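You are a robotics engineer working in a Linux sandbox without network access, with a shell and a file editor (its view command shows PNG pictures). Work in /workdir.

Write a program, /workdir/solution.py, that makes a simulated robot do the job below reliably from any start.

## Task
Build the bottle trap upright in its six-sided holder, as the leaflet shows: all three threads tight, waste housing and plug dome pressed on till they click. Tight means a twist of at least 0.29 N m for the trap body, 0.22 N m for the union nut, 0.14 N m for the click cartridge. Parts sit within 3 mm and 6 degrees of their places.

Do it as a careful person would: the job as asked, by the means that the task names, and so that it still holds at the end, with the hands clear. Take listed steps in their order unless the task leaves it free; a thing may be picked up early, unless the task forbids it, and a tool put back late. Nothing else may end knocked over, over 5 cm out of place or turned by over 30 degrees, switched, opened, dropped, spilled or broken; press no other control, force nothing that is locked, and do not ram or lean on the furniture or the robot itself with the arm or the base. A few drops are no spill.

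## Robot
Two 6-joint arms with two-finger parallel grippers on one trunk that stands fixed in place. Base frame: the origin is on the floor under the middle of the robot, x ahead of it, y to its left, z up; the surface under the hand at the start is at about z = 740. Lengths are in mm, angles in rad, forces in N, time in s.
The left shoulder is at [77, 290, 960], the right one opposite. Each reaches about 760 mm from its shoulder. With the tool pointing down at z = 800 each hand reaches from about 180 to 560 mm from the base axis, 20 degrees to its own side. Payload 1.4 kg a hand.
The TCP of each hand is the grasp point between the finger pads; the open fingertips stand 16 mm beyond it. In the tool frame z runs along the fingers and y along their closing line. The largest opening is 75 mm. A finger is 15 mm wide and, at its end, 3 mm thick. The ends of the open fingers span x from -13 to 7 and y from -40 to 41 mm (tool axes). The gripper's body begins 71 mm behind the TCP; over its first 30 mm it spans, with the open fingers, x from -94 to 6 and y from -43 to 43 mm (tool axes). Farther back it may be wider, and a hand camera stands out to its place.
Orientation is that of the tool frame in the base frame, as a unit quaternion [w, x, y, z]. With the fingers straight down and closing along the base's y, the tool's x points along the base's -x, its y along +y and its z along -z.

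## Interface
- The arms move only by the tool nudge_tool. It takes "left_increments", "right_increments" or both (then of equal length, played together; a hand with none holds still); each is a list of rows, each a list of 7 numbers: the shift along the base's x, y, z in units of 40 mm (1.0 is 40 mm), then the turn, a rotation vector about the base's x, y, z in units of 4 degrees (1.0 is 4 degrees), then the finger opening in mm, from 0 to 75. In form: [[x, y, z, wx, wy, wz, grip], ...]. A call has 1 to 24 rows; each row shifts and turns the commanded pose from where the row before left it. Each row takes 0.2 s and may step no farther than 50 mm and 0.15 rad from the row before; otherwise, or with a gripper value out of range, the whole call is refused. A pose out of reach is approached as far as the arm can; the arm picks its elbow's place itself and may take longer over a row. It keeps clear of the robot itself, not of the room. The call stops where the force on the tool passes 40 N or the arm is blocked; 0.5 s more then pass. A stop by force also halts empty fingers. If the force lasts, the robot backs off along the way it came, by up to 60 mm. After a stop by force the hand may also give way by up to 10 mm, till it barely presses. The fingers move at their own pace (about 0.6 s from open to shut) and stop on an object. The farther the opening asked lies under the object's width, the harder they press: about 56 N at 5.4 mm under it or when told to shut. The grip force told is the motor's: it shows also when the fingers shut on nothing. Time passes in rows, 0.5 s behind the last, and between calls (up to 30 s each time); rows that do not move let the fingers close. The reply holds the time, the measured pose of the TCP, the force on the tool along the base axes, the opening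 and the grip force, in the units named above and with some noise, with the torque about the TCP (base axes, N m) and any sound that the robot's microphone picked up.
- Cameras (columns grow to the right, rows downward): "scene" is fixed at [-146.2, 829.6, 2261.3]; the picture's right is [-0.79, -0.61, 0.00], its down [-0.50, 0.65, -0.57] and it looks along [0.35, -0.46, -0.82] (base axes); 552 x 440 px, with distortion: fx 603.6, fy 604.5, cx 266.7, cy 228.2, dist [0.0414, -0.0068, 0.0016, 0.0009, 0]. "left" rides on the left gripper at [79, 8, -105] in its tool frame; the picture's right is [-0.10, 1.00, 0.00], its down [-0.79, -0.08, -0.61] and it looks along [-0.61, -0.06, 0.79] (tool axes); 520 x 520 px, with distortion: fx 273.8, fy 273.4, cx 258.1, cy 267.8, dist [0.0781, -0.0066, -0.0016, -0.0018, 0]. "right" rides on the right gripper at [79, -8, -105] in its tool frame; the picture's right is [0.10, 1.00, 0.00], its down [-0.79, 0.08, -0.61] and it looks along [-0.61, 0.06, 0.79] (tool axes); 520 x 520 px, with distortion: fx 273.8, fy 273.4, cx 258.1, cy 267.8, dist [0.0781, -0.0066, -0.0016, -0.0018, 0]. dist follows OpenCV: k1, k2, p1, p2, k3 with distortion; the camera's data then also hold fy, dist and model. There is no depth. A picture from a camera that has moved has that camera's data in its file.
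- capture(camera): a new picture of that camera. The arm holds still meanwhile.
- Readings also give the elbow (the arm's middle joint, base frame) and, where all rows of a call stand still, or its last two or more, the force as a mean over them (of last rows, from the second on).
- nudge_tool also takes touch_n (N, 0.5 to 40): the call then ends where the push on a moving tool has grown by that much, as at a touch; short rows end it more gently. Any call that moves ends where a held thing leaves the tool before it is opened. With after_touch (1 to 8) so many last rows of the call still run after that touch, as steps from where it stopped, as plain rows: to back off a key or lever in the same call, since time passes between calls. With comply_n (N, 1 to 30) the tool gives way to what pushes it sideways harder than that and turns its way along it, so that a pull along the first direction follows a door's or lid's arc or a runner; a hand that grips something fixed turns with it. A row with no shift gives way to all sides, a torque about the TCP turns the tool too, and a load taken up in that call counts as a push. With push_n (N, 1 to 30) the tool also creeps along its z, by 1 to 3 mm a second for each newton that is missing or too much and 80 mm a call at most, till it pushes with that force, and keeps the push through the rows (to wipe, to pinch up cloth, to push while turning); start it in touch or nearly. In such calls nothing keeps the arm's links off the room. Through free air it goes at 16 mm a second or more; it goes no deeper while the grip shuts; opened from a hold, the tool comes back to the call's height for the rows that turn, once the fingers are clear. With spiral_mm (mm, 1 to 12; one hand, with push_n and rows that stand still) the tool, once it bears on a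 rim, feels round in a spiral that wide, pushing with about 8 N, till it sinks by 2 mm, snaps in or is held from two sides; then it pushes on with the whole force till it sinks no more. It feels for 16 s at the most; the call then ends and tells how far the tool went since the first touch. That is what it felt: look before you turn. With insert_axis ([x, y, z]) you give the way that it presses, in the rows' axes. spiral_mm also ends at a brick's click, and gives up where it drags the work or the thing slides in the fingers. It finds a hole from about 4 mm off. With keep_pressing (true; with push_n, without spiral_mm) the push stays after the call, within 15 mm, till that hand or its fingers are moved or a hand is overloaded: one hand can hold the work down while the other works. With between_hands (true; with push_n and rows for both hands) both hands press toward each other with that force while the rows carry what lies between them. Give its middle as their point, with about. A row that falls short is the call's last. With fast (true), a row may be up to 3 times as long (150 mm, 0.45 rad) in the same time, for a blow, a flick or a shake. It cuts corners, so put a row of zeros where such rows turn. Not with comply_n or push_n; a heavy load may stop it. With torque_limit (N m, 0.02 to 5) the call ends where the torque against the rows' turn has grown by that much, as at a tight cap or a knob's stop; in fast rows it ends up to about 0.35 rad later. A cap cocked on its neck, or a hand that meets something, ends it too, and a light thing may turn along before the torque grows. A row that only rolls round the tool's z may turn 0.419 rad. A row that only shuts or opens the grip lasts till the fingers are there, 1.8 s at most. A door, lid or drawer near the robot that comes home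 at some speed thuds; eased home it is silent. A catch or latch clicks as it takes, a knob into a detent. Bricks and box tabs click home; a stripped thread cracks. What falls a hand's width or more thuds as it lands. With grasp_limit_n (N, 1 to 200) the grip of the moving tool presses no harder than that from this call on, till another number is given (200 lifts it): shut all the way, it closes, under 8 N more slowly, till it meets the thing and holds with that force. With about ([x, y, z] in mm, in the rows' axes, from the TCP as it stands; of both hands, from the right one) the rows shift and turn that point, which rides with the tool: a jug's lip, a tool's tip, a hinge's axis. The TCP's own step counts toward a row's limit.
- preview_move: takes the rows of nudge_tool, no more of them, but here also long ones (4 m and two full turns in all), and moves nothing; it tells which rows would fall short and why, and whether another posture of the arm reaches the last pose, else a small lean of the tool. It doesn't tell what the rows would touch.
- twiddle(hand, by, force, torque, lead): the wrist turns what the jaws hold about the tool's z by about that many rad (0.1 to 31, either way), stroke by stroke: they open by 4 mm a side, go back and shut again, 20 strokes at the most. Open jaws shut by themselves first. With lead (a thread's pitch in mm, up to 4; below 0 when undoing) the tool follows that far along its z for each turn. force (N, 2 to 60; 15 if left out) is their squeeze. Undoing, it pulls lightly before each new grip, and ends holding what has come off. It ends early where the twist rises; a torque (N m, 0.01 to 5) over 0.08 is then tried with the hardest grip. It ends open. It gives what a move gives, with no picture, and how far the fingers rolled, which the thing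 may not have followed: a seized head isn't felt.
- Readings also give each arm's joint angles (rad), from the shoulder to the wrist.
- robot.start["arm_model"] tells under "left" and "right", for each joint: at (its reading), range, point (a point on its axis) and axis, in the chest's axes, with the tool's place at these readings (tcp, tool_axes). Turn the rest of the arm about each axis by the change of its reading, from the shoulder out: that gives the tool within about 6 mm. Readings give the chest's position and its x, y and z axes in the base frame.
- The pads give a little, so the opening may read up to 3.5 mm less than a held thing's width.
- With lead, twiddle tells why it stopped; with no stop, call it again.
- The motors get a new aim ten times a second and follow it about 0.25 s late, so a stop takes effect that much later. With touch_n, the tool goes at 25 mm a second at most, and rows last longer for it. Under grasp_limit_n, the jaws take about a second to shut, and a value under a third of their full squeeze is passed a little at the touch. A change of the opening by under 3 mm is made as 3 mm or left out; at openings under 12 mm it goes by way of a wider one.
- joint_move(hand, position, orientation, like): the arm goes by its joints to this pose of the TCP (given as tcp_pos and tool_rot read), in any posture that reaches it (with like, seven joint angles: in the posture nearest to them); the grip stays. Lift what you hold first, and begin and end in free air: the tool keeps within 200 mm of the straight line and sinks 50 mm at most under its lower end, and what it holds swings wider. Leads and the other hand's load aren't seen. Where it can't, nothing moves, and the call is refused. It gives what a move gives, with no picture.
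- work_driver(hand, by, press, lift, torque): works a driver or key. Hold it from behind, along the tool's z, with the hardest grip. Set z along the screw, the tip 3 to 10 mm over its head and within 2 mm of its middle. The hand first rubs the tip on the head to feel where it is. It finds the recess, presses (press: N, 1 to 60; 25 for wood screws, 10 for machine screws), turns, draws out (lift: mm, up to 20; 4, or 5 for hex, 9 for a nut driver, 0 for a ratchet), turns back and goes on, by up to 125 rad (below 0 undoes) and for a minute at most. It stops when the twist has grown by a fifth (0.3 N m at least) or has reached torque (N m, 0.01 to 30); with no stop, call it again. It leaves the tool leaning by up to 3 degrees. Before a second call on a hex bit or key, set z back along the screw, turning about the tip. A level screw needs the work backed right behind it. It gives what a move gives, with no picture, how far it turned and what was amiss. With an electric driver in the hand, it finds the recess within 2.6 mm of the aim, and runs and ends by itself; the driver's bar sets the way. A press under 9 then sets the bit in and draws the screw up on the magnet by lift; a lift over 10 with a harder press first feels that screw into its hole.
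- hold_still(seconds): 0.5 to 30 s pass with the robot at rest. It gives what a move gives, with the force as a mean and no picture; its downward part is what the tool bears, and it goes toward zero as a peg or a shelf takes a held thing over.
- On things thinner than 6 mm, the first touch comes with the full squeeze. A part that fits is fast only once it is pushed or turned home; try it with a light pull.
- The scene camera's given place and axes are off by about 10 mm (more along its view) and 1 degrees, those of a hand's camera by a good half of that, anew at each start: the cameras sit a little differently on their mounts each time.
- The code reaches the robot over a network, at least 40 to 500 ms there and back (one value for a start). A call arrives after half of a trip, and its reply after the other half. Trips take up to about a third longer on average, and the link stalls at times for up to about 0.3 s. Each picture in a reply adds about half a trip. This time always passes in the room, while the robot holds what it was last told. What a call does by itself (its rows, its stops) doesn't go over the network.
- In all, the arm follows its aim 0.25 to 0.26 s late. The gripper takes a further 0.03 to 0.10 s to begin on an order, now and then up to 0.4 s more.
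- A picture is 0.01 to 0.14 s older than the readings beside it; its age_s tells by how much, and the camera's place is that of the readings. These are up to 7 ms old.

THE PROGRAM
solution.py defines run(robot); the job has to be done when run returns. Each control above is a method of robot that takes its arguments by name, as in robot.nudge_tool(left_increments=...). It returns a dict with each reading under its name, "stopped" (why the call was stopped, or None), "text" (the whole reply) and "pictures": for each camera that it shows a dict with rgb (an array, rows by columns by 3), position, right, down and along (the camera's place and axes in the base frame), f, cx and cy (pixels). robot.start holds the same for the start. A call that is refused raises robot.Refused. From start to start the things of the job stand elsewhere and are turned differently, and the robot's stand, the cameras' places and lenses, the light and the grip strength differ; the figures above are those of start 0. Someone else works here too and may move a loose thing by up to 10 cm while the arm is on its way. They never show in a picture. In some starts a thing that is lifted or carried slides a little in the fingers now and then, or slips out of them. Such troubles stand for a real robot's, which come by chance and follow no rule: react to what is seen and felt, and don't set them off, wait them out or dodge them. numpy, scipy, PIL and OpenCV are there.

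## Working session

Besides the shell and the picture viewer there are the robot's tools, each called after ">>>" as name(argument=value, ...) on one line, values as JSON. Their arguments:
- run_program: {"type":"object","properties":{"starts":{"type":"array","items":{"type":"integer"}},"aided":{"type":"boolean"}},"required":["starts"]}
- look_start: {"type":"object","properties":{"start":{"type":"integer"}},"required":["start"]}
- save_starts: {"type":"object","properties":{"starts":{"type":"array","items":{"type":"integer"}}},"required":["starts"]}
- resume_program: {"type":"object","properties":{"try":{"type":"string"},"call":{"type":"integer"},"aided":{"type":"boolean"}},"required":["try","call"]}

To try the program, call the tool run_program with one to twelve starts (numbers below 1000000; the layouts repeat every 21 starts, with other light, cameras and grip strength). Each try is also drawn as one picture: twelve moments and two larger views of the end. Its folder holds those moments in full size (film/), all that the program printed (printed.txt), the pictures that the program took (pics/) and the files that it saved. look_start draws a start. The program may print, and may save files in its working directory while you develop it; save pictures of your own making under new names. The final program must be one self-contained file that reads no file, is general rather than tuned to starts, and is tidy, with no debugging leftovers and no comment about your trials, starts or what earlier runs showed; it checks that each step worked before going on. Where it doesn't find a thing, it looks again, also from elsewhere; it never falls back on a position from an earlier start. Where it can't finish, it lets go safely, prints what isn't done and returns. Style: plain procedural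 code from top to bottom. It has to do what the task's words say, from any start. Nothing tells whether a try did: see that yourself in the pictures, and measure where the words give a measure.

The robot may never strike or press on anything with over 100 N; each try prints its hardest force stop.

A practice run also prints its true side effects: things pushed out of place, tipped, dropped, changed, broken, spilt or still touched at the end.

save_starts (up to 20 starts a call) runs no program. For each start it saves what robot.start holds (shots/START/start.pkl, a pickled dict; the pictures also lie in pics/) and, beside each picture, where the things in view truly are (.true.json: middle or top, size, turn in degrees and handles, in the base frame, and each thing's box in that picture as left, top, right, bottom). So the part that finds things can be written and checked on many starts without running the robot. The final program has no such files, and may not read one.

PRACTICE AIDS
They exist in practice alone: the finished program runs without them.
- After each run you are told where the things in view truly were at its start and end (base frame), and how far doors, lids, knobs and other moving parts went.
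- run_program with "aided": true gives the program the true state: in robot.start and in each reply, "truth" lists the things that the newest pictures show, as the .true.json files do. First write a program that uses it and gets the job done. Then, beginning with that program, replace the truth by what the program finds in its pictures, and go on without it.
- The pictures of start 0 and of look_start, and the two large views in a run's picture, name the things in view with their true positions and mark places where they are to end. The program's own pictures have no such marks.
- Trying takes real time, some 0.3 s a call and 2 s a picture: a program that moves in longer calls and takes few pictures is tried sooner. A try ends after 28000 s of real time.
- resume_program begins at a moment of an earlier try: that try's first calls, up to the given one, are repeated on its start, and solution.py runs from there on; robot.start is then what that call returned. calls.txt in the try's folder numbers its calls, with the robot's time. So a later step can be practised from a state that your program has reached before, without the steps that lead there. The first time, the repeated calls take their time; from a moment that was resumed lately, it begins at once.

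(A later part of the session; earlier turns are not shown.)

```bash
cd /workdir/dev; cat src/75_handle.py src/80_press.py src/85_screw.py
```

```text
# ---------------------------------------------------------------- taking and bringing parts

# Parts that may stand askew in the tower: a height on the part, how far that point strays, and by how many degrees the part leans.
PLAY_IN_TOWER = {"tube": (25, 0.8, 1.1), "cartridge": (58, 2.5, 2)}


def spread_in(axes, shifts, turns):
    """The covariance of a pose that may stray by so much along and about some axes."""
    both = np.kron(np.eye(2), axes)
    return both @ np.diag(np.r_[shifts, np.array(turns) * DEG] ** 2) @ both.T


def steer(hand, goal, step=5.0):
    """Goes straight to a pose, allowing for how far the tool now trails its command."""
    (at, R), command = here(hand), aim(hand)
    return go_straight(hand, (command[0] + goal[0] - at, goal[1] @ R.T @ command[1]), step)


def settle(hand, goal, within=(0.5, 0.5, 0.8), tries=6):
    """Corrects the command till the readings say that the tool is at the goal."""
    for _ in range(tries):
        (at, R), command = here(hand), aim(hand)
        if norm((goal[0] - at) / within) < 1 or norm(command[0] - at) > 6:
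            break
        if follow(hand, [(command[0] + 0.6 * (goal[0] - at), turn(0.4 * turn_vector(goal[1] @ R.T)) @ command[1])])["stopped"]:
            break


def see_resting(view, name, pose, within):
    """Finds a part on the table near a pose."""
    plumb = abs(pose[1][2, 2]) > 0.995
    turns = [0.3, 0.3, 8 if name in ("cup", "body") else 0.01] if plumb else [3, 3, 8]
    angles = (0, -20, 20, -10, 10, 30) if within > 4 and (name in ("cup", "body") or not plumb) else (0,)
    anchor = PARTS[name].height / 2
    guesses = [(centre_of(name, pose), rz(a * DEG) @ pose[1]) for a in angles]
    fit = locate([view], part_outline(name, anchor=anchor), guesses, spread_in(np.eye(3), [within / 2, within / 2, 2], turns))
    fit.pose = place(fit.pose, -anchor * UP), fit.pose[1]
    return fit


def slid_guesses(pose, tool_pose, angles):
    """A held part's pose when it has swung between the finger pads by each of some angles."""
    pivot = place(tool_pose, PAD)
    return [(pivot + R @ (pose[0] - pivot), R @ pose[1]) for R in (turn(a * DEG * tool_pose[1][:, 1]) for a in angles)]


def see_held(view, name):
    """Finds a part between the fingers: where it should be, unless it clearly has slid."""
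    pose, outline = compose(view.tool, S.hold[view.hand].pose), part_outline(name)
    loose = 3 if by_wall(name) else 0.3
    kept = locate([view], outline, [pose], spread_in(view.tool[1], [1, loose / 3, 1], [loose / 2] * 3))
    slid = locate([view], outline, slid_guesses(pose, view.tool, (0, -7, 7)), spread_in(view.tool[1], [5, loose, 5], [loose, 5, loose]))
    return slid if slid.support > kept.support + 0.08 else kept


def top_of(name):
    return PARTS[name].height if name in PARTS else HOLDER_TOP


def tower():
    return [("holder", S.fixed["holder"])] + [(name, S.places[name]) for name in S.built]


def screens(name, others):
    """The parts at the tower that may hide some of the named one."""
    return [entry for entry in dict(tower() + list(others)).items() if entry[0] not in (name, "holder")]


def register(view, others):
    """Corrects a picture's camera by where it shows the tower, past other parts; gives the correction."""
    braced = not S.grip[OTHER[view.hand]] and OTHER[view.hand] not in S.hold
    firm = [entry for entry in tower() if entry[0] not in ("tube", "washer", "nut" if braced else "cartridge", *dict(others))]
    top = place(firm[-1][1], top_of(firm[-1][0]) * UP)

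    def outline(eye):
        curves = []
        for name, at in firm[-4:]:
            points, tangents = part_outline(name, screens(name, others), at, spacing=2 if name == "cartridge" else 4)(place(invert(at), eye + top))
            curves.append((place(at, points) - top, tangents @ at[1].T))
        return [np.vstack(c) for c in zip(*curves)]

    lean = [0.8 if braced else 0.4] * 3
    fit = locate([view], outline, [(top, np.eye(3))], spread_in(np.eye(3), [3] * 3, lean))
    if fit.support < 0.5:
        wide = locate([view], outline, [(top, np.eye(3))], spread_in(np.eye(3), [10, 10, 4], lean))
        fit = wide if wide.support > fit.support + 0.07 else fit
    view.registered = fit.support > 0.35 and fit.count > 20
    shift = (top - fit.pose[0]) * view.registered
    view.pose, view.tool = (view.pose[0] + shift, view.pose[1]), (view.tool[0] + shift, view.tool[1])
    return shift


def see_in_tower(views, name, guesses, anchor, others, spread):
    """Finds a part at the tower; the spread is that of the point at the height anchor on its axis."""
    outline = part_outline(name, screens(name, others), guesses[0], anchor)
    fit = locate(views, outline, [(place(pose, anchor * UP), pose[1]) for pose in guesses], spread)
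    fit.point, fit.pose = fit.pose[0], (place(fit.pose, -anchor * UP), fit.pose[1])
    return fit


def upright_spread(name, shift, lean):
    return spread_in(np.eye(3), [shift] * 3, [lean, lean, 3 if name in ("holder", "cup", "body") else 0.01])


def watch(hand, target, worker):
    """Takes a hand to where its camera sees a target from the side of the other hand, which goes through the worker poses."""
    other = OTHER[hand]
    its_balls = np.vstack([arm_balls(other, pose, hand_balls(other, 75)) for pose in worker])
    its_sight = bearing(target - place(worker[0], mount(other)[0]))
    nearest, balls, choices = surroundings(obstacles()), hand_balls(hand, S.gap[hand]), []
    for heading in np.arange(0, 360, 10) * DEG:
        for distance, tilt in ((190, 52), (220, 52), (220, 64), (260, 52), (260, 64), (320, 52), (320, 64), (400, 52)):
            pose = viewpoint(hand, target, tool(heading, tilt * DEG), distance, (0, -0.3))
            if slack(hand, pose) > 0.08:
                own = arm_balls(hand, pose, balls)
                sight = np.linspace(place(pose, mount(hand)[0]), target, 12)[:-3]
                if apart(own, its_balls) > 45 and nearest(own) > 20 and apart(np.c_[sight, 0 * sight[:, 0]], its_balls) > 10:
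                    unbarred = 0.4 + (nearest(np.c_[sight - np.linspace(0, 30, 9)[:, None] * UP, 0 * sight[:, 0]]) > 3)
                    choices.append((abs(np.sin(heading - its_sight)) * unbarred / distance * min(slack(hand, pose), 0.35) ** 0.5, pose))
    for _, pose in sorted(choices, key=lambda choice: -choice[0])[:3]:
        if find_way(hand, inverse(hand, S.command[hand], True), motor_joints(hand, pose)):
            travel(hand, pose)
            S.watcher = hand
            return
    park(hand)


def look_at_tower(hand, others):
    """Pictures of the tower from a hand and from the other one, if it watches, and how the first had to be corrected."""
    views = [look(hand)]
    if S.watcher == OTHER[hand]:
        views.append(look(S.watcher))
        hide_hand(views[1], hand, S.fixed["holder"][0])
    shifts = [register(view, others) for view in views]
    return [view for view in views if view.registered or view.hand == hand], shifts[0]


def see_over_mate(views, name, pose, mate):
    """Finds the held part at the tower. It may have slid in the fingers or have swung far; the strainer may be the wrong way up."""
    spread, fits = spread_in(views[0].tool[1], [5, 2, 5], [1, 3, 1]), []
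    for angles in [(0, -5, 5), (-13, 13, -20, 20, -27, 27)] + [(180, 170, 190)] * (name == "strainer"):
        fits.append(see_in_tower(views, name, slid_guesses(pose, views[0].tool, angles), 0, [mate], spread))
        if fits[0].support > 0.45:
            break
    return max(fits, key=lambda fit: fit.support + 0.07 * (fit is fits[0]))


def line_up(name, hand, yaw, hover, within, looks):
    """Steers the held part, by what the cameras show, till it hovers over the one that it goes on.

    Gives the tool's pose at which the part's foot would be level with that one's top, and true over it.
    """
    mate = PARTS[name].mate
    base, carried = dict(tower())[mate], None
    for trial in range(looks):
        pose = compose(here(hand), carried or S.hold[hand].pose)
        views, shift = look_at_tower(hand, [(name, pose)])
        pose = pose if carried else (pose[0] + shift, pose[1])
        anchor, *doubt = PLAY_IN_TOWER[mate] if mate in PLAY_IN_TOWER and not carried else (top_of(mate), 0.8, 0.5)
        lower = see_in_tower(views, mate, [base], anchor, [(name, pose)], upright_spread(mate, *doubt))
        lower.point = place(lower.pose, top_of(mate) * UP)
        if carried:
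            upper = see_in_tower(views, name, [pose], 0, [(mate, lower.pose)], upright_spread(name, 1.2, 0.7))
        else:
            upper = see_over_mate(views, name, pose, (mate, lower.pose))
        if min(lower.support, upper.support) < 0.22:
            raise Trouble(f"the {name} doesn't show over the {mate}")
        if upside_down(upper.pose):
            held, flip = S.hold[hand], compose(invert(pose), upper.pose)
            held.pose, held.rest = compose(held.pose, flip), compose(held.rest, flip)
            raise Trouble(f"the {name} is upside down")
        if upper.support > 0.5 and views[0].registered:
            S.hold[hand].pose = compose(invert(views[0].tool), upper.pose)
        base, carried = lower.pose, compose(invert(here(hand)), upper.pose)
        R = swing(upper.pose[1][:, 2], base[1][:, 2] if mate == "tube" else UP) @ upper.pose[1]
        R = {"cup": base[1] @ rz(yaw), "body": seat_pose(name, yaw)[1]}.get(name, R)
        goal, axis = compose((lower.point, R), invert(carried)), R[:, 2]
        hover = max(hover, 1.5 - place(invert(carried), FINGER[2:5])[:, 2].min() * by_wall(name))
        miss = (upper.point - lower.point - hover * axis) @ R
        if trial == looks - 1 or trial and norm(miss[:2]) < within and abs(miss[2]) < 0.3 * hover + 0.5:
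            break
        above = goal[0] + (hover if trial else max(hover + 2, 9)) * axis, goal[1]
        steer(hand, above)
        settle(hand, above, (within, within, 1.5))
        if norm(here(hand)[0] - above[0]) > 7:
            raise Trouble(f"the {name} meets something over the {mate}")
    return goal, axis


def lower(hand, start, axis, depth, free=0.0):
    """Lowers the tool along an axis, steering it for the first free mm; gives how far it got."""
    done, sag = 0.0, (aim(hand)[0] - here(hand)[0]) @ axis
    top = aim(hand)[0] @ axis + (start[0] - here(hand)[0]) @ axis
    while done < depth + 2.5:
        at, R = aim(hand)
        miss = start[0] - here(hand)[0]
        aside = 0.6 * (miss - (miss @ axis) * axis) * (done <= free)
        done += 5 if free + 6 < done < depth - 8 or done < free - 8 else 2.5
        reply = follow(hand, [(at + aside + (top - done - at @ axis) * axis, R)])
        if (here(hand)[0] - aim(hand)[0]) @ axis + sag > 3.8 or reply[hand + "_contact_force"] @ axis > 15 or reply["stopped"]:
            break
    return (start[0] - here(hand)[0]) @ axis
# ---------------------------------------------------------------- pressing

STIFFNESS = np.array([370, 370, 370, 16, 16, 16.0])  # of the joints, in N m per rad


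def jacobian(hand, q):
    """How the finger pads shift and turn with each joint."""
    before = forward(hand, q)
    after = [forward(hand, q + nudge) for nudge in 1e-4 * np.eye(6)]
    return np.array([np.r_[place(pose, PAD) - place(before, PAD), turn_vector(pose[1] @ before[1].T)] for pose in after]).T / 1e-4


def press(hand, most):
    """Pushes the held part straight down, harder and harder till it clicks, and eases off; tells whether it clicked.

    The soft joints are wound up for each force, so that the tool neither slides nor tips.
    """
    goal, rest = here(hand), inverse(hand, S.read[hand], loose=True)
    J, weight, errors = jacobian(hand, rest), weight_torques(hand, rest), S.errors[hand]
    per_newton, trim, clicked, resting = J[2] / 1000, np.zeros(6), False, S.read[hand][0][2]

    def wind_up(force):
        torques = force * per_newton
        return forward(hand, rest + trim - torques / STIFFNESS + joint_errors(weight, errors) - joint_errors(weight + torques, errors))

    for force in np.arange(3.0, 2 * most, 2.0):
        reply = send(hand, [wind_up(force)])
        felt = reply[hand + "_contact_force"][2]
        pose = real_pose(hand, inverse(hand, S.read[hand], loose=True), errors, weight + felt * per_newton)
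        miss = np.r_[(place(goal, PAD) - place(pose, PAD)) * [1, 1, 0], turn_vector(goal[1] @ pose[1].T)]
        trim += 0.5 * np.linalg.solve(J, miss)
        clicked = "snap" in reply["text"] or "click" in reply["text"]
        if clicked or reply["stopped"] or felt > most:
            break
    for share in np.arange(0.85, -0.1, -0.15):
        if S.read[hand][0][2] > resting + 1 or reply["stopped"]:
            S.command[hand] = S.read[hand]
            break
        trim *= 0.7
        reply = send(hand, [wind_up(max(share, 0) * force)])
    return clicked
# ---------------------------------------------------------------- screwing

# For each thread: its pitch, the twist that is asked, and the one that is aimed at, as the readings are rough.
THREADS = {"body": (3.0, 0.29, 0.47), "nut": (3.0, 0.22, 0.43), "cartridge": (1.25, 0.14, 0.28)}


def arm_error(hand, known, others=()):
    """How far off the arm is at the tower, by what its camera shows, or else as it is known."""
    view = look(hand)
    hide_hand(view, OTHER[hand], S.fixed["holder"][0])
    shift = -register(view, others)
    return shift if view.registered else known


def close_in(hand, pose, others=()):
    """Takes the open hand to a pose at the tower, guided by its camera; gives how far off the arm is there."""
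    travel(hand, backed(pose, 40))
    shift = arm_error(hand, np.zeros(3), others)
    go_straight(hand, (pose[0] + shift, pose[1]), 8)
    shift = arm_error(hand, shift, others)
    settle(hand, (pose[0] + shift, pose[1]))
    return shift


def brace(hand):
    """Holds the housing by its neck, from the side, so that it can't turn along."""
    foot, choices = S.places["housing"][0], []
    for aside in np.arange(0, 51, 5) * DEG:
        R = tool(bearing(foot - shoulder(hand)) - SIDE[hand] * aside, 90 * DEG)
        pose = foot - 2 * UP - 11 * R[:, 2], R
        choices.append((min(slack(hand, pose), slack(hand, backed(pose, 40)), 0.12) + 0.01 * aside, pose))
    S.grip[hand] = 70.0
    close_in(hand, max(choices, key=lambda choice: choice[0])[1])
    set_grip(hand, 0, grasp_limit_n=200)
    if abs(S.gap[hand] - 41) > 4:
        raise Trouble("the housing isn't held by its neck")


def let_loose(hand, opening, strained=True):
    """Takes the strain off the arm, opens the fingers and draws them back."""
    if strained:
        go_straight(hand, here(hand))
    set_grip(hand, opening)
    go_straight(hand, backed(aim(hand)), 10)


def stroke_pose(name, foot, heading, tilt):
    return compose((foot + (2.5 if name == "body" else 1) * UP, np.eye(3)), grasp(name, 0, heading, tilt))


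def plan_strokes(name, foot, hand, opening):
    """The lean and the first and last heading for long strokes round a part."""
    nearest, plans = surroundings(obstacles([name])), []
    balls = hand_balls(hand, opening)
    its_balls = arm_balls(OTHER[hand], here(OTHER[hand]), hand_balls(OTHER[hand], 70))
    for tilt in (0, 12, 22, 30, 37, 45, 52, 60, 68, 76):
        run = 0
        for heading in bearing(foot - shoulder(hand)) + np.arange(-110, 111, 5) * DEG:
            pose = stroke_pose(name, foot, heading, tilt * DEG)
            own = arm_balls(hand, pose, balls)
            fine = min(slack(hand, pose), slack(hand, backed(pose, 40)) + 0.04) > 0.1 and nearest(own) > -0.5 and apart(own, its_balls) > 6
            run = run + 1 if fine else 0
            plans.append((min(run, 25) + 0.05 * run - 0.15 * abs(tilt - 22), tilt * DEG, heading, run - 1))
    _, tilt, first, steps = max(plans)
    if steps < 5:
        raise Trouble(f"no room to turn the {name}")
    spare = max(steps - 24, 0) * 2.5 * DEG
    return tilt, first - spare, first - steps * 5 * DEG + spare


def screw(name, hand):
    """Turns a part down its thread, stroke by stroke, till the twist shows that it is tight; gives how far it turned."""
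    pitch, asked, wanted = THREADS[name]
    (foot, axes), width = S.places[name], PARTS[name].grips[0][0]
    length = 2 * np.pi * (foot - seat_pose(name)[0])[2] / pitch
    S.grip[hand] = opening = 40.0 if name == "cartridge" else 72.0
    tilt, first, last = plan_strokes(name, foot, hand, opening)
    middle = (first + last) / 2
    offsets, lag = {middle: close_in(hand, stroke_pose(name, foot, middle, tilt))}, aim(hand)[0] - here(hand)[0]
    turned_by, idle, twists, best, careful, misses = 0.0, [], [0, 0], 0.0, 0, 0

    def heading():
        return first + wrap(bearing(-aim(hand)[1][:, 0]) - first)

    def foot_after(angle):
        return foot - min(turned_by + max(angle, 0), length) * pitch / (2 * np.pi) * UP

    def turn_to(goal, step, lift=0.0, **options):
        start, known = heading(), sorted(offsets)
        angles = np.linspace(start, goal, int(abs(goal - start) / (step * DEG)) + 2)[1:]
        shifts = lag + np.transpose([np.interp(angles, known, [offsets[angle][k] for angle in known]) for k in range(3)])
        shifts[:-2] += lift * UP
        reply = follow(hand, [stroke_pose(name, foot_after(start - angle) + shift, angle, tilt) for angle, shift in zip(angles, shifts)], **options)
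        return reply, start - heading()

    while best < wanted and turned_by < length + 1.2 * 2 * np.pi and first - last > 15 * DEG and misses < 3:
        if S.grip[hand] or heading() < last + 0.5 * DEG:
            set_grip(hand, opening)
            if "out of reach" in turn_to(first, 6.5, 2.5)[0]["text"]:
                first = min(heading(), first) - 4 * DEG
                continue
            if first not in offsets:
                offsets[first] = arm_error(hand, offsets[middle])
            settle(hand, stroke_pose(name, foot_after(0) + offsets[first], first, tilt), (1.2, 1.2, 1))
            lag = aim(hand)[0] - here(hand)[0]
            set_grip(hand, 0, grasp_limit_n=200)
            if abs(S.gap[hand] - width + 1) > 4:
                first, S.grip[hand], misses = first - 15 * DEG, opening, misses + 1
                continue
        if careful:
            reply, angle = turn_to(heading() - 1.5 * DEG, 2)
            twists.append(reply[hand + "_torque"][2] - np.median(idle or [0.07]))
            best, careful = max(best, np.mean(twists[-3:])), 4 if twists[-1] > 0.5 * asked else careful - 1
        else:
            near_end = turned_by + first - last > length - np.pi / 2
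            reply, angle = turn_to(last, 2.5 if near_end else 5, torque_limit=0.5 * wanted)
            careful = 4 if reply["stopped"] or reply[hand + "_torque"][2] > np.median(idle or [0.07]) + asked else 0
            idle += [reply[hand + "_torque"][2]] * (not careful and not near_end)
        turned_by += angle
        S.places[name] = foot_after(0), rz(-turned_by) @ axes
        if "out of reach" in reply["text"]:
            last = heading() + 4 * DEG
        if S.gap[hand] < width - 6:
            break
    let_loose(hand, opening)
    if best < asked + 0.04:
        raise Trouble(f"the {name} doesn't get tight")
    return turned_by
```

```bash
cd /workdir/dev; cat src/90_steps.py
```

```text
# ---------------------------------------------------------------- the steps of the job

def loose_parts():
    return [name for name in PARTS if name not in S.built and name not in [held.name for held in S.hold.values()]]


def survey():
    """Learns the arms' errors and where everything is."""
    for hand in SIDE:
        park(hand)
    if not any(find_workplace([look("scene")]) > 0.4 for _ in range(3)):
        raise Trouble("the holder isn't to be seen")
    views = []
    for hand in SIDE:
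        views += calibrate(hand)
        park(hand)
    views += look_round()
    for view in views:
        locate_view(view)
    find_leaflet(views)
    missing = find_parts(views, list(PARTS))
    if missing:
        views += look_round(views)
        missing = find_parts(views, missing)
        find_parts(views, missing, fallen=True)
    S.unseen, S.lost_at = False, S.fixed["holder"][0]


def rise_clear(hand):
    """Draws a hand back and up from the table."""
    for _ in range(4):
        pose = backed(aim(hand), 40)
        if aim(hand)[0][2] < TABLE + 130 and slack(hand, pose, JOINT_LOW[2]) > 0.02:
            go_straight(hand, pose)


def find_closely(name, views, least):
    """Finds a fallen part in some pictures, and adds nearer ones of where it seems to be till it stays there; tells whether it does."""
    spots = []
    while len(spots) < 4 and not find_parts(views, [name], True, least if spots else 0.33):
        spot = centre_of(name, S.places[name])
        if any(norm(spot - earlier) < 30 for earlier in spots):
            return True
        del S.places[name]
        spots.append(spot)
        for _ in range(2):
            views.append(view_of(spot, 240, views))
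    return False


def find_again(name, foot):
    """Looks for a part that isn't where it was: close by, then farther round, then on all the table."""
    S.places.pop(name, None)
    S.last_foot.setdefault(name, foot)
    for hand in SIDE:
        rise_clear(hand)
    S.unseen, S.lost_at, views = True, np.array([*foot[:2], TABLE]), []
    for spots in ([S.lost_at] * 2, [S.lost_at + 110 * level(a) for a in np.arange(4) * np.pi / 2]):
        for spot in spots:
            views.append(view_of(spot, 300, views))
        if find_closely(name, views, 0.45):
            break
    else:
        views += look_round(views)
        if not find_closely(name, views, 0.35) and name in find_parts(views, loose_parts(), True):
            raise Trouble(f"the {name} isn't to be found")
    S.unseen, pose = False, S.places[name]
    if name == "tube" and (S.last_foot[name] - centre_of(name, pose))[:2] @ pose[1][:2, 2] > 0 and not standing(pose):
        S.places[name] = compose(pose, (PARTS[name].height * UP, rx(np.pi)))  # its ends look alike, but it topples away from its foot


def lift(hand):
    """Lifts the held part off the table, or clear of the tower."""
    foot = place(here(hand), S.hold[hand].pose[0])
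    top = max(pose[0][2] + top_of(name) for name, pose in tower())
    shift_by(hand, (15 + max(top - foot[2], 0) * (norm((foot - S.fixed["holder"][0])[:2]) < 20)) * UP, 8)


def take(name, hand, way):
    """Picks a resting part up; tells whether that worked, and else notes where the part now is."""
    hold, (width, _, aside) = grasp(name, *way), PARTS[name].grips[way[0]]
    park(OTHER[hand])
    S.grip[hand], S.watcher = opening_for(name, way[0]), None
    S.tried.append(compose(grounded(name, S.places[name]), hold))
    travel(hand, backed(S.tried[-1]))
    for within in (14, 4, 4, 4):
        before = S.places[name]
        fit = see_resting(look(hand), name, before, within)
        if fit.support < (0.3 if within > 4 else 0.15):
            find_again(name, before[0])
            return False
        S.places[name], goal = fit.pose, compose((fit.pose[0] + headroom(name, fit.pose), fit.pose[1]), hold)
        if within > 4:
            balls, nearest = hand_balls(hand, S.grip[hand]), surroundings(obstacles([name]))
            if not merit(hand, compose(grounded(name, fit.pose), hold), balls, nearest, 4.5, 0.5):
                return False
            go_straight(hand, backed(goal, 30))
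            go_straight(hand, goal, 10)
        settle(hand, goal)
        if norm(here(hand)[0] - goal[0]) > 6:
            go_straight(hand, backed(here(hand)))
            return False
        if within == 4 and norm(fit.pose[0] - before[0]) < 2:
            break
    seen = compose(invert(here(hand)), fit.pose)[0]
    set_grip(hand, 0, grasp_limit_n=12 if aside else PARTS[name].squeeze)
    if not max(width - 5, 1.2) < S.gap[hand] < width + 4:
        let_loose(hand, opening_for(name, way[0]))
        return False
    at, R = invert(hold if aside else grasp(name, *way[:3]))
    S.hold[hand] = SimpleNamespace(name=name, way=way, width=min(width, S.gap[hand]), rest=S.places.pop(name), pose=(np.array([seen[0], at[1], seen[2]]), R))
    S.last_foot.pop(name, None)
    lift(hand)
    go_straight(hand, backed(aim(hand), 40))
    view = look(hand)
    fit = see_held(view, name)
    if fit.support > 0.33 and not way[3]:
        S.hold[hand].pose = compose(invert(view.tool), fit.pose)
    return True


def let_go(hand, pose, strained=True):
    """Opens the fingers on a part that will rest at a pose, and draws them back."""
    held = S.hold.pop(hand)
    S.places[held.name] = pose
    let_loose(hand, 14 if by_wall(held.name) else opening_for(held.name, held.way[0]), strained)


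def put_down(hand, pose):
    """Sets the held part down on the table."""
    name = S.hold[hand].name
    at, R = compose(pose, invert(S.hold[hand].pose))
    park(OTHER[hand])
    travel(hand, (at + 40 * UP, R))
    start = at + 10 * UP, R
    go_straight(hand, start, 8)
    settle(hand, start)
    lower(hand, start, UP, 14, 8)
    let_go(hand, pose)
    fit = see_resting(look(hand), name, pose, 20)
    if fit.support > 0.33:
        S.places[name] = fit.pose


def shift_part(name):
    """Puts a part where there is room to take it well; tells whether that worked."""
    options = pick_options(name)
    plan = best_move(name, options)
    if not plan[0]:
        S.lost_at = S.places.pop(name)[0]
        raise Trouble(f"the {name} is out of reach")
    _, hand, way, pose = plan
    if not take(name, hand, way):
        return False
    put_down(hand, pose)
    if PARTS[name].height < 30 and not standing(pose):  # on its edge, a flat part may tip over
        find_again(name, pose[0])
    return True


def fetch(name):
    """Takes a part in such a way that it can be put in its place; gives the hand and the part's turn there."""
    shifts = 0
    for _ in range(8):
        worth, *plan = plan_direct(name, pick_options(name))
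        if worth <= (0.3, 0.1, 0.0)[min(shifts, 2)]:
            shifts += shift_part(name)
        elif take(name, *plan[:2]):
            return plan[0], plan[2]
    raise Trouble(f"the {name} can't be picked up")


def put_in(name, hand, yaw):
    """Brings the held part over the one that it goes on and lowers it till it rests there; a ring stays just above, to be dropped."""
    part = PARTS[name]
    top = top_of(part.mate) + (PARTS[part.mate].seat if part.mate in PARTS else 0)
    above, depth = max(rise(name), top - part.seat) + 20, top - part.seat - part.let_go
    at, R = compose(seat_pose(name, yaw, above), invert(S.hold[hand].pose))
    travel(hand, (at + 14 * UP, R))
    go_straight(hand, (at, R), 5)
    down = at - (above - part.let_go) * UP, R
    watch(OTHER[hand], place(S.fixed["holder"], top * UP), [(at, R), down, backed(down)])
    if depth < 0:
        line_up(name, hand, yaw, -depth, 0.8, 6)
        return
    for trial in range(7):
        (at, R), axis = line_up(name, hand, yaw, 4, 0.8, 5)
        start = at + 2 * axis + (0.4 + 0.2 * trial) * (trial > 1) * level(2.4 * trial), R
        steer(hand, start, 3)
        settle(hand, start)
        at, R = aim(hand)
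        if lower(hand, start, axis, depth + 2, 2 + part.free) > depth - 1:
            return
        go_straight(hand, (at + 8 * axis, R), 5)
    raise Trouble(f"the {name} doesn't go on the {part.mate}")


def see_seated(name, hand):
    """Measures a part in the tower: the fit, with how far it is off its place and how it leans. A ring may be wedged or hang on the rim."""
    part, pose = PARTS[name], S.places[name]
    guesses, anchor = [pose], part.height / 2
    views, _ = look_at_tower(hand, [(name, pose)])
    if by_wall(name):
        views, hang = [stencil(view, PATCHES[name][0]) for view in views], rise(name)
        guesses += [(pose[0] + hang / 2 * UP + aside * low, turn(np.cross(UP, low) * steep * hang / part.radius) @ pose[1])
                    for low in map(level, np.arange(12) * np.pi / 6) for aside, steep in ((1, 0.4), (5, 0.85))]
    fit = see_in_tower(views, name, guesses, anchor, [], upright_spread(name, *((1.5, 3) if by_wall(name) else (3, 2))))
    fit.miss, fit.lean = fit.point - place(seat_pose(name), anchor * UP), fit.pose[1][:, 2] * [1, 1, 0]
    fit.centred = fit.support > 0.26 and norm(fit.miss[:2]) < (2.8 if by_wall(name) else 5)
    return fit


def press_ring(name, hand, low):
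    """Presses a ring down with the open fingers, one on its high side and one on its low side, toward which it is shifted by low."""
    part, choices = PARTS[name], []
    opening, seated = 2 * part.grips[0][2] - 2.4, seat_pose(name)[0] + part.height * UP + low
    nearest, balls = surroundings(obstacles([name, part.mate])), hand_balls(hand, opening)
    for aside in np.arange(0, 360, 10) * DEG:
        for tilt in (12, 22, 30, 43, 56):
            R = tool(bearing(low) + aside, tilt * DEG)
            pose = seated - R @ (FINGER[3] * [1, 0, 1]), R
            choices.append((merit(hand, pose, balls, nearest, elbow=BENT_ELBOW) * (0.1 + np.sin(aside) ** 2) * np.cos(tilt * DEG), pose))
    worth, (at, R) = max(choices, key=lambda choice: choice[0])
    if worth:
        S.grip[hand], depth = opening, rise(name) + 3
        start = at + depth * UP + close_in(hand, (at + depth * UP, R), [(name, S.places[name])]), R
        lower(hand, start, UP, depth, 4)
        steer(hand, start)
        go_straight(hand, backed(aim(hand)), 10)


def flatten_ring(name, hand):
    """Presses a ring down that is wedged on its way."""
    for aside in (0.8, 1.5, 2.2):
        fit = see_seated(name, hand)
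        if not fit.centred or fit.miss[2] < 2.7:
            break
        press_ring(name, hand, aside * unit(fit.lean))


def check_seat(name, hand, above=0.0):
    """Tells whether a part sits at most so far over its place, looking again from elsewhere if it doesn't seem to; gives the best fit too."""
    fits, play = [], 3 if by_wall(name) else 1
    for trial in range(4):
        if trial:
            hand = S.watcher or hand
            watch(OTHER[hand], centre_of(name, S.places[name]), [aim(hand)])
        fits.append(see_seated(name, hand))
        fit = fits[-1]
        if fit.centred and fit.miss[2] < above + 2.7 * play and norm(fit.lean) < 6 * DEG * play:
            return True, fit
    return False, max(fits, key=lambda fit: fit.support)


def make_way():
    """Moves the later parts that can't stay where they are."""
    for name in loose_parts()[1:]:
        for _ in range(4):
            if not in_the_way(name) or shift_part(name):
                break


def build_in(name):
    """Puts a part in its place, and presses it home if it is to click."""
    for lost in loose_parts():
        if lost not in S.places:
            find_again(lost, S.lost_at)
    make_way()
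    hand, yaw = fetch(name)
    put_in(name, hand, yaw)
    if name in CLICKS and not any(press(hand, most) for most in (28, 34)):
        raise Trouble(f"the {name} doesn't click")
    above = PARTS[name].let_go * (name in THREADS)
    let_go(hand, seat_pose(name, yaw, above), not by_wall(name))
    S.built.append(name)
    if by_wall(name):
        flatten_ring(name, hand)
    sits, fit = check_seat(name, hand, above + 2.5 * (name == "strainer"))  # the cartridge will draw the strainer down
    if not sits:
        S.built.remove(name)
        S.places[name], S.lost_at = fit.pose, S.fixed["holder"][0]
        if fit.support < 0.35:
            del S.places[name]
        raise Trouble(f"the {name} doesn't sit in its place")


def tighten(name):
    """Screws a part tight with the nearer hand."""
    near = min(SIDE, key=lambda hand: norm(S.fixed["holder"][0] - shoulder(hand)))
    S.watcher = None
    park(OTHER[near])
    if name == "cartridge":
        park(near)
        brace(OTHER[near])
    screw(name, near)
    free_hands()
    S.places[name] = seat_pose(name)[0], S.places[name][1]
    if not check_seat(name, near)[0]:
        raise Trouble(f"the {name} isn't screwed home")


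def free_hands():
    """Puts back what the hands carry, and lets go of what they grip."""
    for hand in SIDE:
        if hand in S.hold:
            S.command[hand] = S.read[hand]
            lift(hand)
            put_down(hand, S.hold[hand].rest)
        elif not S.grip[hand]:
            let_loose(hand, 70)


def persist(tries, step, *name):
    """Does a step; where it goes wrong, frees the hands and begins it again."""
    for left in range(tries)[::-1]:
        try:
            free_hands()
            return step(*name)
        except (Trouble, S.robot.Refused) as trouble:
            S.command = dict(S.read)
            if not left:
                raise
            print(f"{trouble}: trying again")


def run(robot):
    begin(robot)
    to_do = list(PARTS)
    try:
        persist(3, survey)
        for name in PARTS:
            persist(6, build_in, name)
            if name in THREADS:
                persist(4, tighten, name)
            to_do.remove(name)
    except (Trouble, robot.Refused) as trouble:
        print(f"Stopped, as {trouble}. Not done: {', '.join(to_do)}")
    try:
        free_hands()
        for hand in SIDE:
            park(hand)
    except (Trouble, robot.Refused) as trouble:
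        print(f"The hands aren't put away, as {trouble}")
    if not to_do:
        print("The trap is built.")
```

```bash
cd /workdir/dev; cat r1.py; cat xlog.py; cat xdrop.py; cat sm.sh lg.sh; ls ../runs | tail -30; ls ../runs/071_start109 | head -80; df -h /workdir | tail -1
```

```text
CASES=[('060_start84',108),('060_start87',442),('060_start88',509),('060_start89',155),('060_start90',547),('060_start92',467),('060_start93',785),('060_start94',101),('060_start86',549),('060_start86',156),('060_start93',269),('055_start47',779),('060_start85',835)]
def main(robot):
    def miss(c):
        r=pickle.load(open('/workdir/runs/%s/state_%d.pkl'%c,'rb'))[0]['reply']
        return sum(norm(np.subtract(r[h+'_tcp_pos'],robot.start[h+'_tcp_pos'])) for h in SIDE)
    more=restore(robot,*min(CASES,key=miss))
    persist(4,build_in,loose_parts()[0])
def run(robot): guarded(main,robot)
import pickle, time, os, traceback
SHORT={'trap cup':'cup','cup seal':'seal','trap body':'body','dip tube':'tube','cone washer':'washer','union nut':'nut','waste housing':'housing','basin gasket':'gasket','waste strainer':'strainer','click cartridge':'cartridge','plug dome':'dome'}
TRUTH={}; VERB=[0]; LOG=open('log.txt','w'); DEPTH=[0]; OPEN=[]; NSHOT=[0]
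exec(open('/workdir/dev/dbg.py').read())
def log(*a): print('%4d'%getattr(getattr(S,'robot',0),'n',0),' '*DEPTH[0],*a,file=LOG,flush=True)
class Spy:
    def __init__(s,r,n=0): s.r=r; s.start=r.start; s.take(r.start); s.n=n; s.Refused=r.Refused
    def take(s,reply):
        for t in reply.get('truth') or []:
            if t['name'] in SHORT: TRUTH[SHORT[t['name']]]=t
        return reply
    def __getattr__(s,n):
        def call(**k):
            s.n+=1; r=s.take(getattr(s.r,n)(**k))
            if n!='capture' and (r['stopped'] and 'torque' not in str(r['stopped']) or 'heard' in r['text'] or 'reach' in r['text']): log('!!',r['stopped'],extra_text(r)[:200])
            return r
        return call
def extra_text(r): return ' | '.join(l for l in r['text'].split('\n') if not l.startswith(('left_','right_','time','chest','head pan','left joints allow','right joints allow','stops so far')) and l.strip())
def tr(n):
    if n not in TRUTH: return ''
    t=TRUTH[n]; return 'T[%s %s yaw %s tilt %s z %s]'%(n,t['centre'][:2],t['yaw'],t['tilt'],t['foot_top_z'])
def checkpoint(**more):
    pickle.dump(({k:v for k,v in vars(S).items() if k not in('robot','finds')},TRUTH,more),open('state_%d.pkl'%S.robot.n,'wb'))
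def restore(robot,run,n):
    d,T,more=pickle.load(open(f'/workdir/runs/{run}/state_{n}.pkl','rb')); vars(S).update(dict(motor={},trail={h:0. for h in SIDE},tried=[],last_foot={},given_mount=OLD_MOUNT)); vars(S).update(d); TRUTH.update(T); S.robot=Spy(robot,n); return more
def report(tag,hand):
    r=S.reply; log('%-8s'%tag,'at',here(hand)[0].round(1),'lag',(aim(hand)[0]-here(hand)[0]).round(1),'F',r[hand+'_contact_force'],'T',r[hand+'_torque'],'gap',r[hand+'_finger_gap'])
def flush_shots():
    for v,k in OPEN:
        M=[m for m in v.marks if len(m[1])]
        if len(M)>3: M=[max(M,key=lambda m:m[0])]
        if not M: continue
        P=np.vstack([m[1] for m in M]); c=(P.min(0)+P.max(0))/2
        try:
            im=crop_draw(v,c,max(norm(P-c).max()*1.1,35),[m[1] for m in M],size=400)
            cv2.putText(im,'%d %s '%(k,v.hand[0])+' '.join('%.2f'%m[0] for m in M),(3,14),0,.5,(255,255,0),1); cv2.imwrite('s%04d.jpg'%k,im[...,::-1])
        except Exception: pass
    del OPEN[:-1]
def wrap_fn(name,before=None,after=None,indent=True):
    f=globals()[name]
    def g(*a,**k):
        if before: before(*a,**k)
        DEPTH[0]+=indent
        try: r=f(*a,**k)
        finally: DEPTH[0]-=indent
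        if after: after(r,*a,**k)
        return r
    globals()[name]=g
def _looked(v,cam):
    if len(OPEN)>1: flush_shots()
    v.marks=[]; OPEN.append((v,S.robot.n))
wrap_fn('look',after=_looked)
def _located(f,views,outline,*a):
    for view in views:
        if any(view is v for v,_ in OPEN) and not S.unseen: view.marks.append((f.support,trace(view,outline,f.pose)[0]))
wrap_fn('locate',after=_located)
REC=[]
wrap_fn('note',after=lambda r,*a: hasattr(S,'command') and REC.append(('n',S.robot.n,dict(S.read),dict(S.command),{h:(r[h+'_contact_force'],r[h+'_torque']) for h in SIDE})),indent=False)
def _reg(s,view,others):
    REC.append(('r',S.robot.n,view.hand,s,view.marks[-1][0] if view.marks else 0,view.read))
    log('reg',view.hand[0],s.round(1),'%.2f/%d'%(view.marks[-1][0],len(view.marks[-1][1])) if view.marks else ''); view.marks=[]
wrap_fn('register',after=_reg)
wrap_fn('see_in_tower',after=lambda f,views,name,poses,anchor,*a: log('see',name,'%.2f(%.2f)/%d'%(f.support,f.least,f.count),'moved',(f.point-place(poses[0],anchor*UP)).round(1),'at',(f.point-S.fixed['holder'][0]).round(1),'lean',(f.pose[1][:2,2]/DEG).round(1),tr(name)))
wrap_fn('see_resting',after=lambda f,view,name,pose,within: log('resting',name,within,'%.2f/%d'%(f.support,f.count),(f.pose[0]-pose[0]).round(1),(turn_vector(f.pose[1]@pose[1].T)/DEG).round(1),tr(name)))
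wrap_fn('see_held',after=lambda f,view,name: log('held',name,'%.2f/%d'%(f.support,f.count),(compose(invert(view.tool),f.pose)[0]-S.hold[view.hand].pose[0]).round(1),(turn_vector(compose(invert(view.tool),f.pose)[1]@S.hold[view.hand].pose[1].T)/DEG).round(1),'gap',view.gap,tr(name)))
def _stage(tag):
    def f(*a,**k):
        checkpoint(stage=tag,args=a); log('=====',tag,*[x for x in a if isinstance(x,str)],'t%.0f'%S.reply['time'],'cpu%.0f'%time.process_time())
    return f
for _n in ('build_in','put_in','tighten','shift_part','check_seat','flatten_ring'): wrap_fn(_n,before=_stage(_n))
wrap_fn('take',before=lambda n,h,w,*a: log('take',n,h,w[0],(np.array(w[1:])/DEG).round(),'q2 %.2f'%inverse(h,compose(S.places[n],grasp(n,*w)),True)[2]),after=lambda r,n,h,*a: log('taken',r,'gap',S.gap[h]))
wrap_fn('plan_direct',after=lambda r,n,o: log('direct',n,len(o),'%.2f'%r[0]))
wrap_fn('plan_move',after=lambda r,n,*a: log('move',n,'%.2f'%r[0],r[3][0].round() if len(r)>1 else ''))
FITS=[]
wrap_fn('fit_resting',after=lambda f,v,n,*a: FITS.append((f,n)))
wrap_fn('find_parts',before=lambda *a,**k: FITS.clear(),after=lambda r,v,names,*a,**k: log('found',len(v),'missing',r,' '.join('%s %.2f%s'%(n,max([f.score for f,m in FITS if m==n],default=0),centre_of(n,S.places[n]).round() if n in S.places else '') for n in names)))
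wrap_fn('find_again',before=lambda n,near,*a,**k: log('FIND AGAIN',n,near.round(),tr(n)),after=lambda r,n,*a,**k: log('found again',S.places[n][0].round(),S.places[n][1][:,2],tr(n)))
wrap_fn('survey',after=lambda r: log('holder',S.fixed['holder'][0],bearing(S.fixed['holder'][1][:,0])/DEG,'leaflet',S.fixed['leaflet'][0],*[tr(n) for n in PARTS]))
wrap_fn('watch',after=lambda r,h,*a: log('watch',S.watcher,here(h)[0].round()))
wrap_fn('lower',after=lambda r,h,s,ax,d,*a: report('lowered %.1f of %.1f'%(r,d),h))
wrap_fn('press',after=lambda r,h,m: report('pressed %s'%r,h))
wrap_fn('see_seated',after=lambda f,n,*a: log('SEAT',n,'%.2f'%f.support,f.miss.round(1),(f.lean[:2]/DEG).round(1)))
wrap_fn('press_ring',before=lambda n,h,l: log('PRESS RING',n,l.round(2)))
def _trouble(self,*a): Exception.__init__(self,*a); log('TROUBLE',*a)
Trouble.__init__=_trouble
wrap_fn('plan_strokes',after=lambda r,*a: log('strokes',(np.array(r)/DEG).round()))
wrap_fn('screw',before=lambda *a: VERB.__setitem__(0,1),after=lambda r,n,h: (VERB.__setitem__(0,0),log('screwed',n,round(r/DEG))))
wrap_fn('send',after=lambda r,h,p,*a,**k: VERB[0] and (VERB[0]>1 or len(p)<3 and S.grip[h]==0 and not k or 'torque_limit' in k) and report('send%d'%len(p),h),indent=False)
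_run=run
def guarded(f,*a):
    try: f(*a)
    except Exception: log(traceback.format_exc()); print(traceback.format_exc()[-600:])
    finally: flush_shots(); pickle.dump(REC,open('rec.pkl','wb')); log('END t%.0f'%S.reply['time'],'cpu%.0f'%time.process_time(),*[tr(n) for n in S.built])
def run(robot): guarded(_run,Spy(robot))
ARMED=[None]; DROPPED=set(); RNG=[None]; PDROP=0.65
_put_in0,_send0=put_in,send
def put_in(name,hand,yaw):
    if RNG[0] is None: RNG[0]=np.random.default_rng(int(1000*sum(S.robot.start['left_tcp_pos'])))
    if name not in DROPPED:
        DROPPED.add(name); ARMED[0]=name if RNG[0].random()<PDROP else None
    return _put_in0(name,hand,yaw)
def send(hand,path,*a,**k):
    if ARMED[0] and hand in S.hold and len(path)>=4:
        ARMED[0]=None; n=int(RNG[0].integers(1,max(2,min(int(len(path)*0.7),16)))); rows=[]
        for i,pose in enumerate(path[:n+3]):
            b=S.command[hand]; rows.append([*((pose[0]-b[0])/40),*(turn_vector(pose[1]@b[1].T)/(4*DEG)),0. if i<=n else 75.]); S.command[hand]=pose
        note(S.robot.nudge_tool(**{hand+'_increments':np.array(rows).tolist()}))
        S.lost_at,S.grip[hand]=here(hand)[0],75.0
        log('DROPPED',S.hold[hand].name,n,len(path),S.lost_at.round())
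        raise Trouble(f"the {S.hold.pop(hand).name} was dropped")
    return _send0(hand,path,*a,**k)
#!/bin/bash
# sm.sh RUN : one-line-per-step summary
python3 - "$@" <<'PY'
import sys,re
for run in sys.argv[1:]:
    out=[]
    for l in open(f'/workdir/runs/{run}/log.txt'):
        w=l.split()
        if len(w)<2 or not w[0].isdigit(): continue
        if w[1]=='=====' and w[2]=='build_in': out.append(f'| {w[0]} {w[3].upper()}')
        elif w[1]=='=====' and w[2]=='shift_part': out.append('mv:'+w[3])
        elif w[1]=='taken' and w[2]=='False': out.append(f'miss@{w[0]}')
        elif w[1]=='lowered': out.append('L' if float(w[2])>float(w[4])-3 else f'l{float(w[2]):.0f}')
        elif w[1]=='PRESS': out.append('PR')
        elif w[1]=='SEAT': out.append('s'+w[3][1:])
        elif w[1]=='TROUBLE': out.append(f'TR@{w[0]}')
        elif w[1]=='FIND': out.append(f'FIND@{w[0]}')
        elif w[1]=='screwed': out.append(w[3]+'deg')
        elif w[1]=='pressed': out.append('click' if w[2]=='True' else 'NOCLICK')
        elif w[1]=='!!' and 'snap' not in l:
            t='F!'+w[0] if 'force' in l else 'oa' if 'other arm' in l else 'rb' if "robot's body" in l else '!'+w[0]
            if t!=out[-1] if out else True: out.append(t)
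        elif w[1]=='END': out.append(f'| END {w[0]} {w[3]}')
    print(run,' '.join(out))
PY
#!/bin/bash
# lg.sh RUN from to [pattern to drop]
awk -v a=$2 -v b=$3 '$1+0>=a && $1+0<=b' /workdir/runs/$1/log.txt | grep -v "${4:-^$}" | sed 's/  */ /g; s/\[ /[/g; s/ \]/]/g' | cut -c1-${W:-200}
065_start88
066_start87
067_start90
068_start100
068_start101
068_start102
068_start103
068_start104
068_start105
068_start106
068_start107
068_start96
068_start97
068_start98
068_start99
070_start107
071_start108
071_start109
071_start110
071_start111
071_start112
071_start113
071_start114
071_start115
071_start116
071_start118
071_start119
071_start96
072_start119
073_start119
calls.txt
film
film.png
log.txt
pics
printed.txt
rec.pkl
s0089.jpg
s0098.jpg
s0108.jpg
s0112.jpg
s0113.jpg
s0116.jpg
s0117.jpg
s0119.jpg
s0120.jpg
s0138.jpg
s0139.jpg
s0143.jpg
s0149.jpg
s0150.jpg
s0154.jpg
s0158.jpg
s0159.jpg
s0162.jpg
s0163.jpg
s0166.jpg
s0167.jpg
s0169.jpg
s0170.jpg
s0180.jpg
s0189.jpg
s0197.jpg
s0204.jpg
s0211.jpg
s0218.jpg
s0227.jpg
s0230.jpg
s0236.jpg
s0255.jpg
s0257.jpg
s0266.jpg
s0270.jpg
s0274.jpg
s0275.jpg
s0283.jpg
s0284.jpg
s0289.jpg
s0290.jpg
s0303.jpg
s0304.jpg
s0365.jpg
s0368.jpg
s0377.jpg
s0382.jpg
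s0386.jpg
s0387.jpg
s0391.jpg
s0392.jpg
s0394.jpg
s0395.jpg
s0402.jpg
s0403.jpg
s0422.jpg
s0423.jpg
s0427.jpg
s0431.jpg
s0441.jpg
s0445.jpg
s0446.jpg
s0449.jpg
s0450.jpg
s0452.jpg
s0453.jpg
s0479.jpg
s0480.jpg
s0485.jpg
s0491.jpg
s0496.jpg
s0501.jpg
/dev/vda        252G  9.8G   72G  12% /
```

```bash
cd /workdir/dev; ls ../runs/071_start109/*.pkl ../runs/068_start102/*.pkl ../runs/068_start99/*.pkl | sed 's/.*runs.//' | tr '\n' ' '; echo; ./sm.sh 071_start109 068_start102 068_start99; W=170 ./lg.sh 071_start109 715 845 "reg \|see " | head -60
```

```text
068_start102/rec.pkl 068_start102/state_1037.pkl 068_start102/state_107.pkl 068_start102/state_1089.pkl 068_start102/state_147.pkl 068_start102/state_149.pkl 068_start102/state_166.pkl 068_start102/state_186.pkl 068_start102/state_188.pkl 068_start102/state_190.pkl 068_start102/state_203.pkl 068_start102/state_231.pkl 068_start102/state_233.pkl 068_start102/state_277.pkl 068_start102/state_278.pkl 068_start102/state_298.pkl 068_start102/state_340.pkl 068_start102/state_342.pkl 068_start102/state_361.pkl 068_start102/state_401.pkl 068_start102/state_403.pkl 068_start102/state_425.pkl 068_start102/state_559.pkl 068_start102/state_561.pkl 068_start102/state_623.pkl 068_start102/state_624.pkl 068_start102/state_669.pkl 068_start102/state_708.pkl 068_start102/state_710.pkl 068_start102/state_744.pkl 068_start102/state_758.pkl 068_start102/state_760.pkl 068_start102/state_762.pkl 068_start102/state_785.pkl 068_start102/state_786.pkl 068_start102/state_795.pkl 068_start102/state_86.pkl 068_start102/state_884.pkl 068_start102/state_933.pkl 068_start102/state_985.pkl 068_start99/rec.pkl 068_start99/state_100.pkl 068_start99/state_101.pkl 068_start99/state_110.pkl 068_start99/state_161.pkl 068_start99/state_186.pkl 068_start99/state_188.pkl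 068_start99/state_200.pkl 068_start99/state_201.pkl 068_start99/state_289.pkl 068_start99/state_322.pkl 068_start99/state_338.pkl 068_start99/state_425.pkl 068_start99/state_457.pkl 068_start99/state_474.pkl 068_start99/state_501.pkl 068_start99/state_503.pkl 068_start99/state_514.pkl 068_start99/state_562.pkl 068_start99/state_610.pkl 068_start99/state_85.pkl 071_start109/rec.pkl 071_start109/state_1023.pkl 071_start109/state_1061.pkl 071_start109/state_108.pkl 071_start109/state_1086.pkl 071_start109/state_1096.pkl 071_start109/state_1120.pkl 071_start109/state_1136.pkl 071_start109/state_137.pkl 071_start109/state_139.pkl 071_start109/state_154.pkl 071_start109/state_172.pkl 071_start109/state_174.pkl 071_start109/state_176.pkl 071_start109/state_195.pkl 071_start109/state_216.pkl 071_start109/state_270.pkl 071_start109/state_302.pkl 071_start109/state_304.pkl 071_start109/state_364.pkl 071_start109/state_365.pkl 071_start109/state_382.pkl 071_start109/state_421.pkl 071_start109/state_423.pkl 071_start109/state_441.pkl 071_start109/state_478.pkl 071_start109/state_480.pkl 071_start109/state_496.pkl 071_start109/state_537.pkl 071_start109/state_539.pkl 071_start109/state_603.pkl 071_start109/state_604.pkl 071_start109/state_622.pkl 071_start109/state_674.pkl 071_start109/state_676.pkl 071_start109/state_700.pkl 071_start109/state_731.pkl 071_start109/state_733.pkl 071_start109/state_735.pkl 071_start109/state_750.pkl 071_start109/state_751.pkl 071_start109/state_810.pkl 071_start109/state_833.pkl 071_start109/state_859.pkl 071_start109/state_86.pkl 071_start109/state_861.pkl 071_start109/state_908.pkl 071_start109/state_909.pkl 071_start109/state_936.pkl 071_start109/state_977.pkl 071_start109/state_998.pkl 
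071_start109 | 86 CUP L s.72 | 139 SEAL s.49 s.50 | 176 BODY mv:body miss@195 mv:body miss@216 mv:body l10 L s.62 742deg s.68 | 365 TUBE L s.55 | 423 WASHER L s.75 | 480 NUT L s.65 736deg s.73 | 604 HOUSING L click s.60 | 676 GASKET s.58 s.58 | 735 STRAINER !751 TR@751 | 751 STRAINER FIND@751 mv:strainer miss@818 L s.41 | 861 CARTRIDGE mv:cartridge L !909 TR@909 | 909 CARTRIDGE FIND@909 l-9 TR@958 !961 l6 | 977 CARTRIDGE TR@1004 L | 1023 CARTRIDGE mv:cartridge L TR@1066 l11 | 1086 CARTRIDGE TR@1101 l8 | 1120 CARTRIDGE miss@1126 TR@1142 l9 | END 1161 cpu291
068_start102 | 86 CUP L s.67 | 149 SEAL s.48 s.48 | 190 BODY L s.60 739deg s.70 | 278 TUBE L s.66 | 342 WASHER L s.59 | 403 NUT l20 l21 l22 l20 L s.64 736deg s.71 | 624 HOUSING mv:housing l10 L click s.62 | 710 GASKET FIND@714 miss@725 F!741 s.52 s.52 | 762 STRAINER !786 TR@786 | 786 STRAINER FIND@786 mv:strainer l11 FIND@834 TR@884 | 884 STRAINER FIND@884 TR@933 | 933 STRAINER FIND@933 TR@985 | 985 STRAINER FIND@985 TR@1037 | 1037 STRAINER FIND@1037 mv:strainer TR@1089 | END 1091 cpu672
068_start99 | 85 CUP !101 TR@101 | 101 CUP FIND@101 mv:cup L L s.75 | 188 SEAL !201 TR@201 | 201 SEAL FIND@201 miss@263 miss@289 mv:seal miss@302 miss@322 mv:seal miss@338 mv:seal l2 FIND@373 miss@425 mv:seal l8 TR@457 | 457 SEAL s.21 s.23 s.22 s.18 s.18 TR@514 | 514 SEAL FIND@514 TR@562 | 562 SEAL FIND@562 TR@610 | 610 SEAL FIND@610 TR@654 | END 656 cpu744
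 731 ===== flatten_ring gasket right t1210 cpu142
 733 SEAT gasket 0.58 [0.1 -0.6 0.6] [0.7 -0.3]
 733 ===== check_seat gasket right t1210 cpu143
 735 SEAT gasket 0.58 [0.2 -0.4 0.6] [0.7 -0.3]
 735 ===== build_in strainer t1210 cpu145
 735 direct strainer 228 0.96
 735 take strainer left 0 [330. 30. 0.] q2 2.15
 739 resting strainer 14 0.70/177 [0.7 -2.2 -0.9] [-0. 0. 0.] T[strainer [386.0, 62.0] yaw -11.0 tilt 0 z [740.0, 762.0]]
 746 resting strainer 4 0.58/177 [0.1 0.2 0.1] [-0. 0. 0.] T[strainer [386.0, 62.0] yaw -11.0 tilt 0 z [740.0, 762.0]]
 750 held strainer 0.52/177 [-0.2 -0. -0.2] [-0. 0. 0.] gap 57.6 T[strainer [373.0, 70.0] yaw -12.0 tilt 0 z [790.0, 813.0]]
 750 taken True gap 57.6
 750 ===== put_in strainer left t1241 cpu146
 751 !! stopped in row 5 (left hand): the held thing left the tool; the commanded pose is now the measured one heard: thud | stopped in row 5 (left hand): the held thing 
 751 TROUBLE the strainer slipped out of the fingers
 751 ===== build_in strainer t1245 cpu146
 751 FIND AGAIN strainer [419. 44. 924.] T[strainer [460.0, 82.0] yaw -115.0 tilt 157 z [735.0, 788.0]]
 756 found 2 missing [] strainer 0.42[464. 85. 751.]
 762 found 4 missing ['strainer'] strainer 0.36
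 770 found 8 missing [] strainer 0.36[463. 86. 752.]
 774 found 10 missing ['strainer'] strainer 0.38
 806 found 26 missing [] strainer 0.37[465. 86. 746.]
 810 found 28 missing [] strainer 0.40[465. 85. 747.]
 810 found again [468. 88. 737.] [-0.31 -0.24 0.92] T[strainer [460.0, 82.0] yaw -115.0 tilt 157 z [735.0, 788.0]]
 810 direct strainer 23 0.21
 810 ===== shift_part strainer t1416 cpu234
 810 move strainer 0.61 [280. 0. 740.]
 810 take strainer right 0 [30. 30. 0.] q2 1.81
 813 resting strainer 14 0.41/173 [-2.4 -2.1 -1.5] [-0.1 0.4 -9.5] T[strainer [460.0, 82.0] yaw -115.0 tilt 157 z [735.0, 788.0]]
 817 resting strainer 4 0.33/177 [0.6 1.3 -2.5] [0.4 -1.5 -0.9] T[strainer [460.0, 82.0] yaw -115.0 tilt 157 z [735.0, 788.0]]
 818 taken False gap 75.0
 818 direct strainer 34 0.47
 818 take strainer left 0 [15. 30. 0.] q2 2.06
 822 resting strainer 14 0.41/177 [1.6 0.3 2.3] [-0. -0.4 -0.6] T[strainer [460.0, 82.0] yaw -115.0 tilt 157 z [735.0, 788.0]]
 828 resting strainer 4 0.33/177 [0.1 1.8 -2.6] [0.1 0.1 0.4] T[strainer [460.0, 82.0] yaw -115.0 tilt 157 z [735.0, 788.0]]
 829 resting strainer 4 0.34/177 [0.1 0. -0.] [0. 0. 0.2] T[strainer [460.0, 82.0] yaw -115.0 tilt 157 z [735.0, 788.0]]
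 833 held strainer 0.31/177 [-5.2 -0.2 -1.7] [-0.1 -0.9 0.1] gap 58.7 T[strainer [435.0, 83.0] yaw -114.0 tilt 159 z [776.0, 826.0]]
 833 taken True gap 58.7
 833 ===== put_in strainer left t1478 cpu239
 836 watch right [454. -19. 1003.]
```

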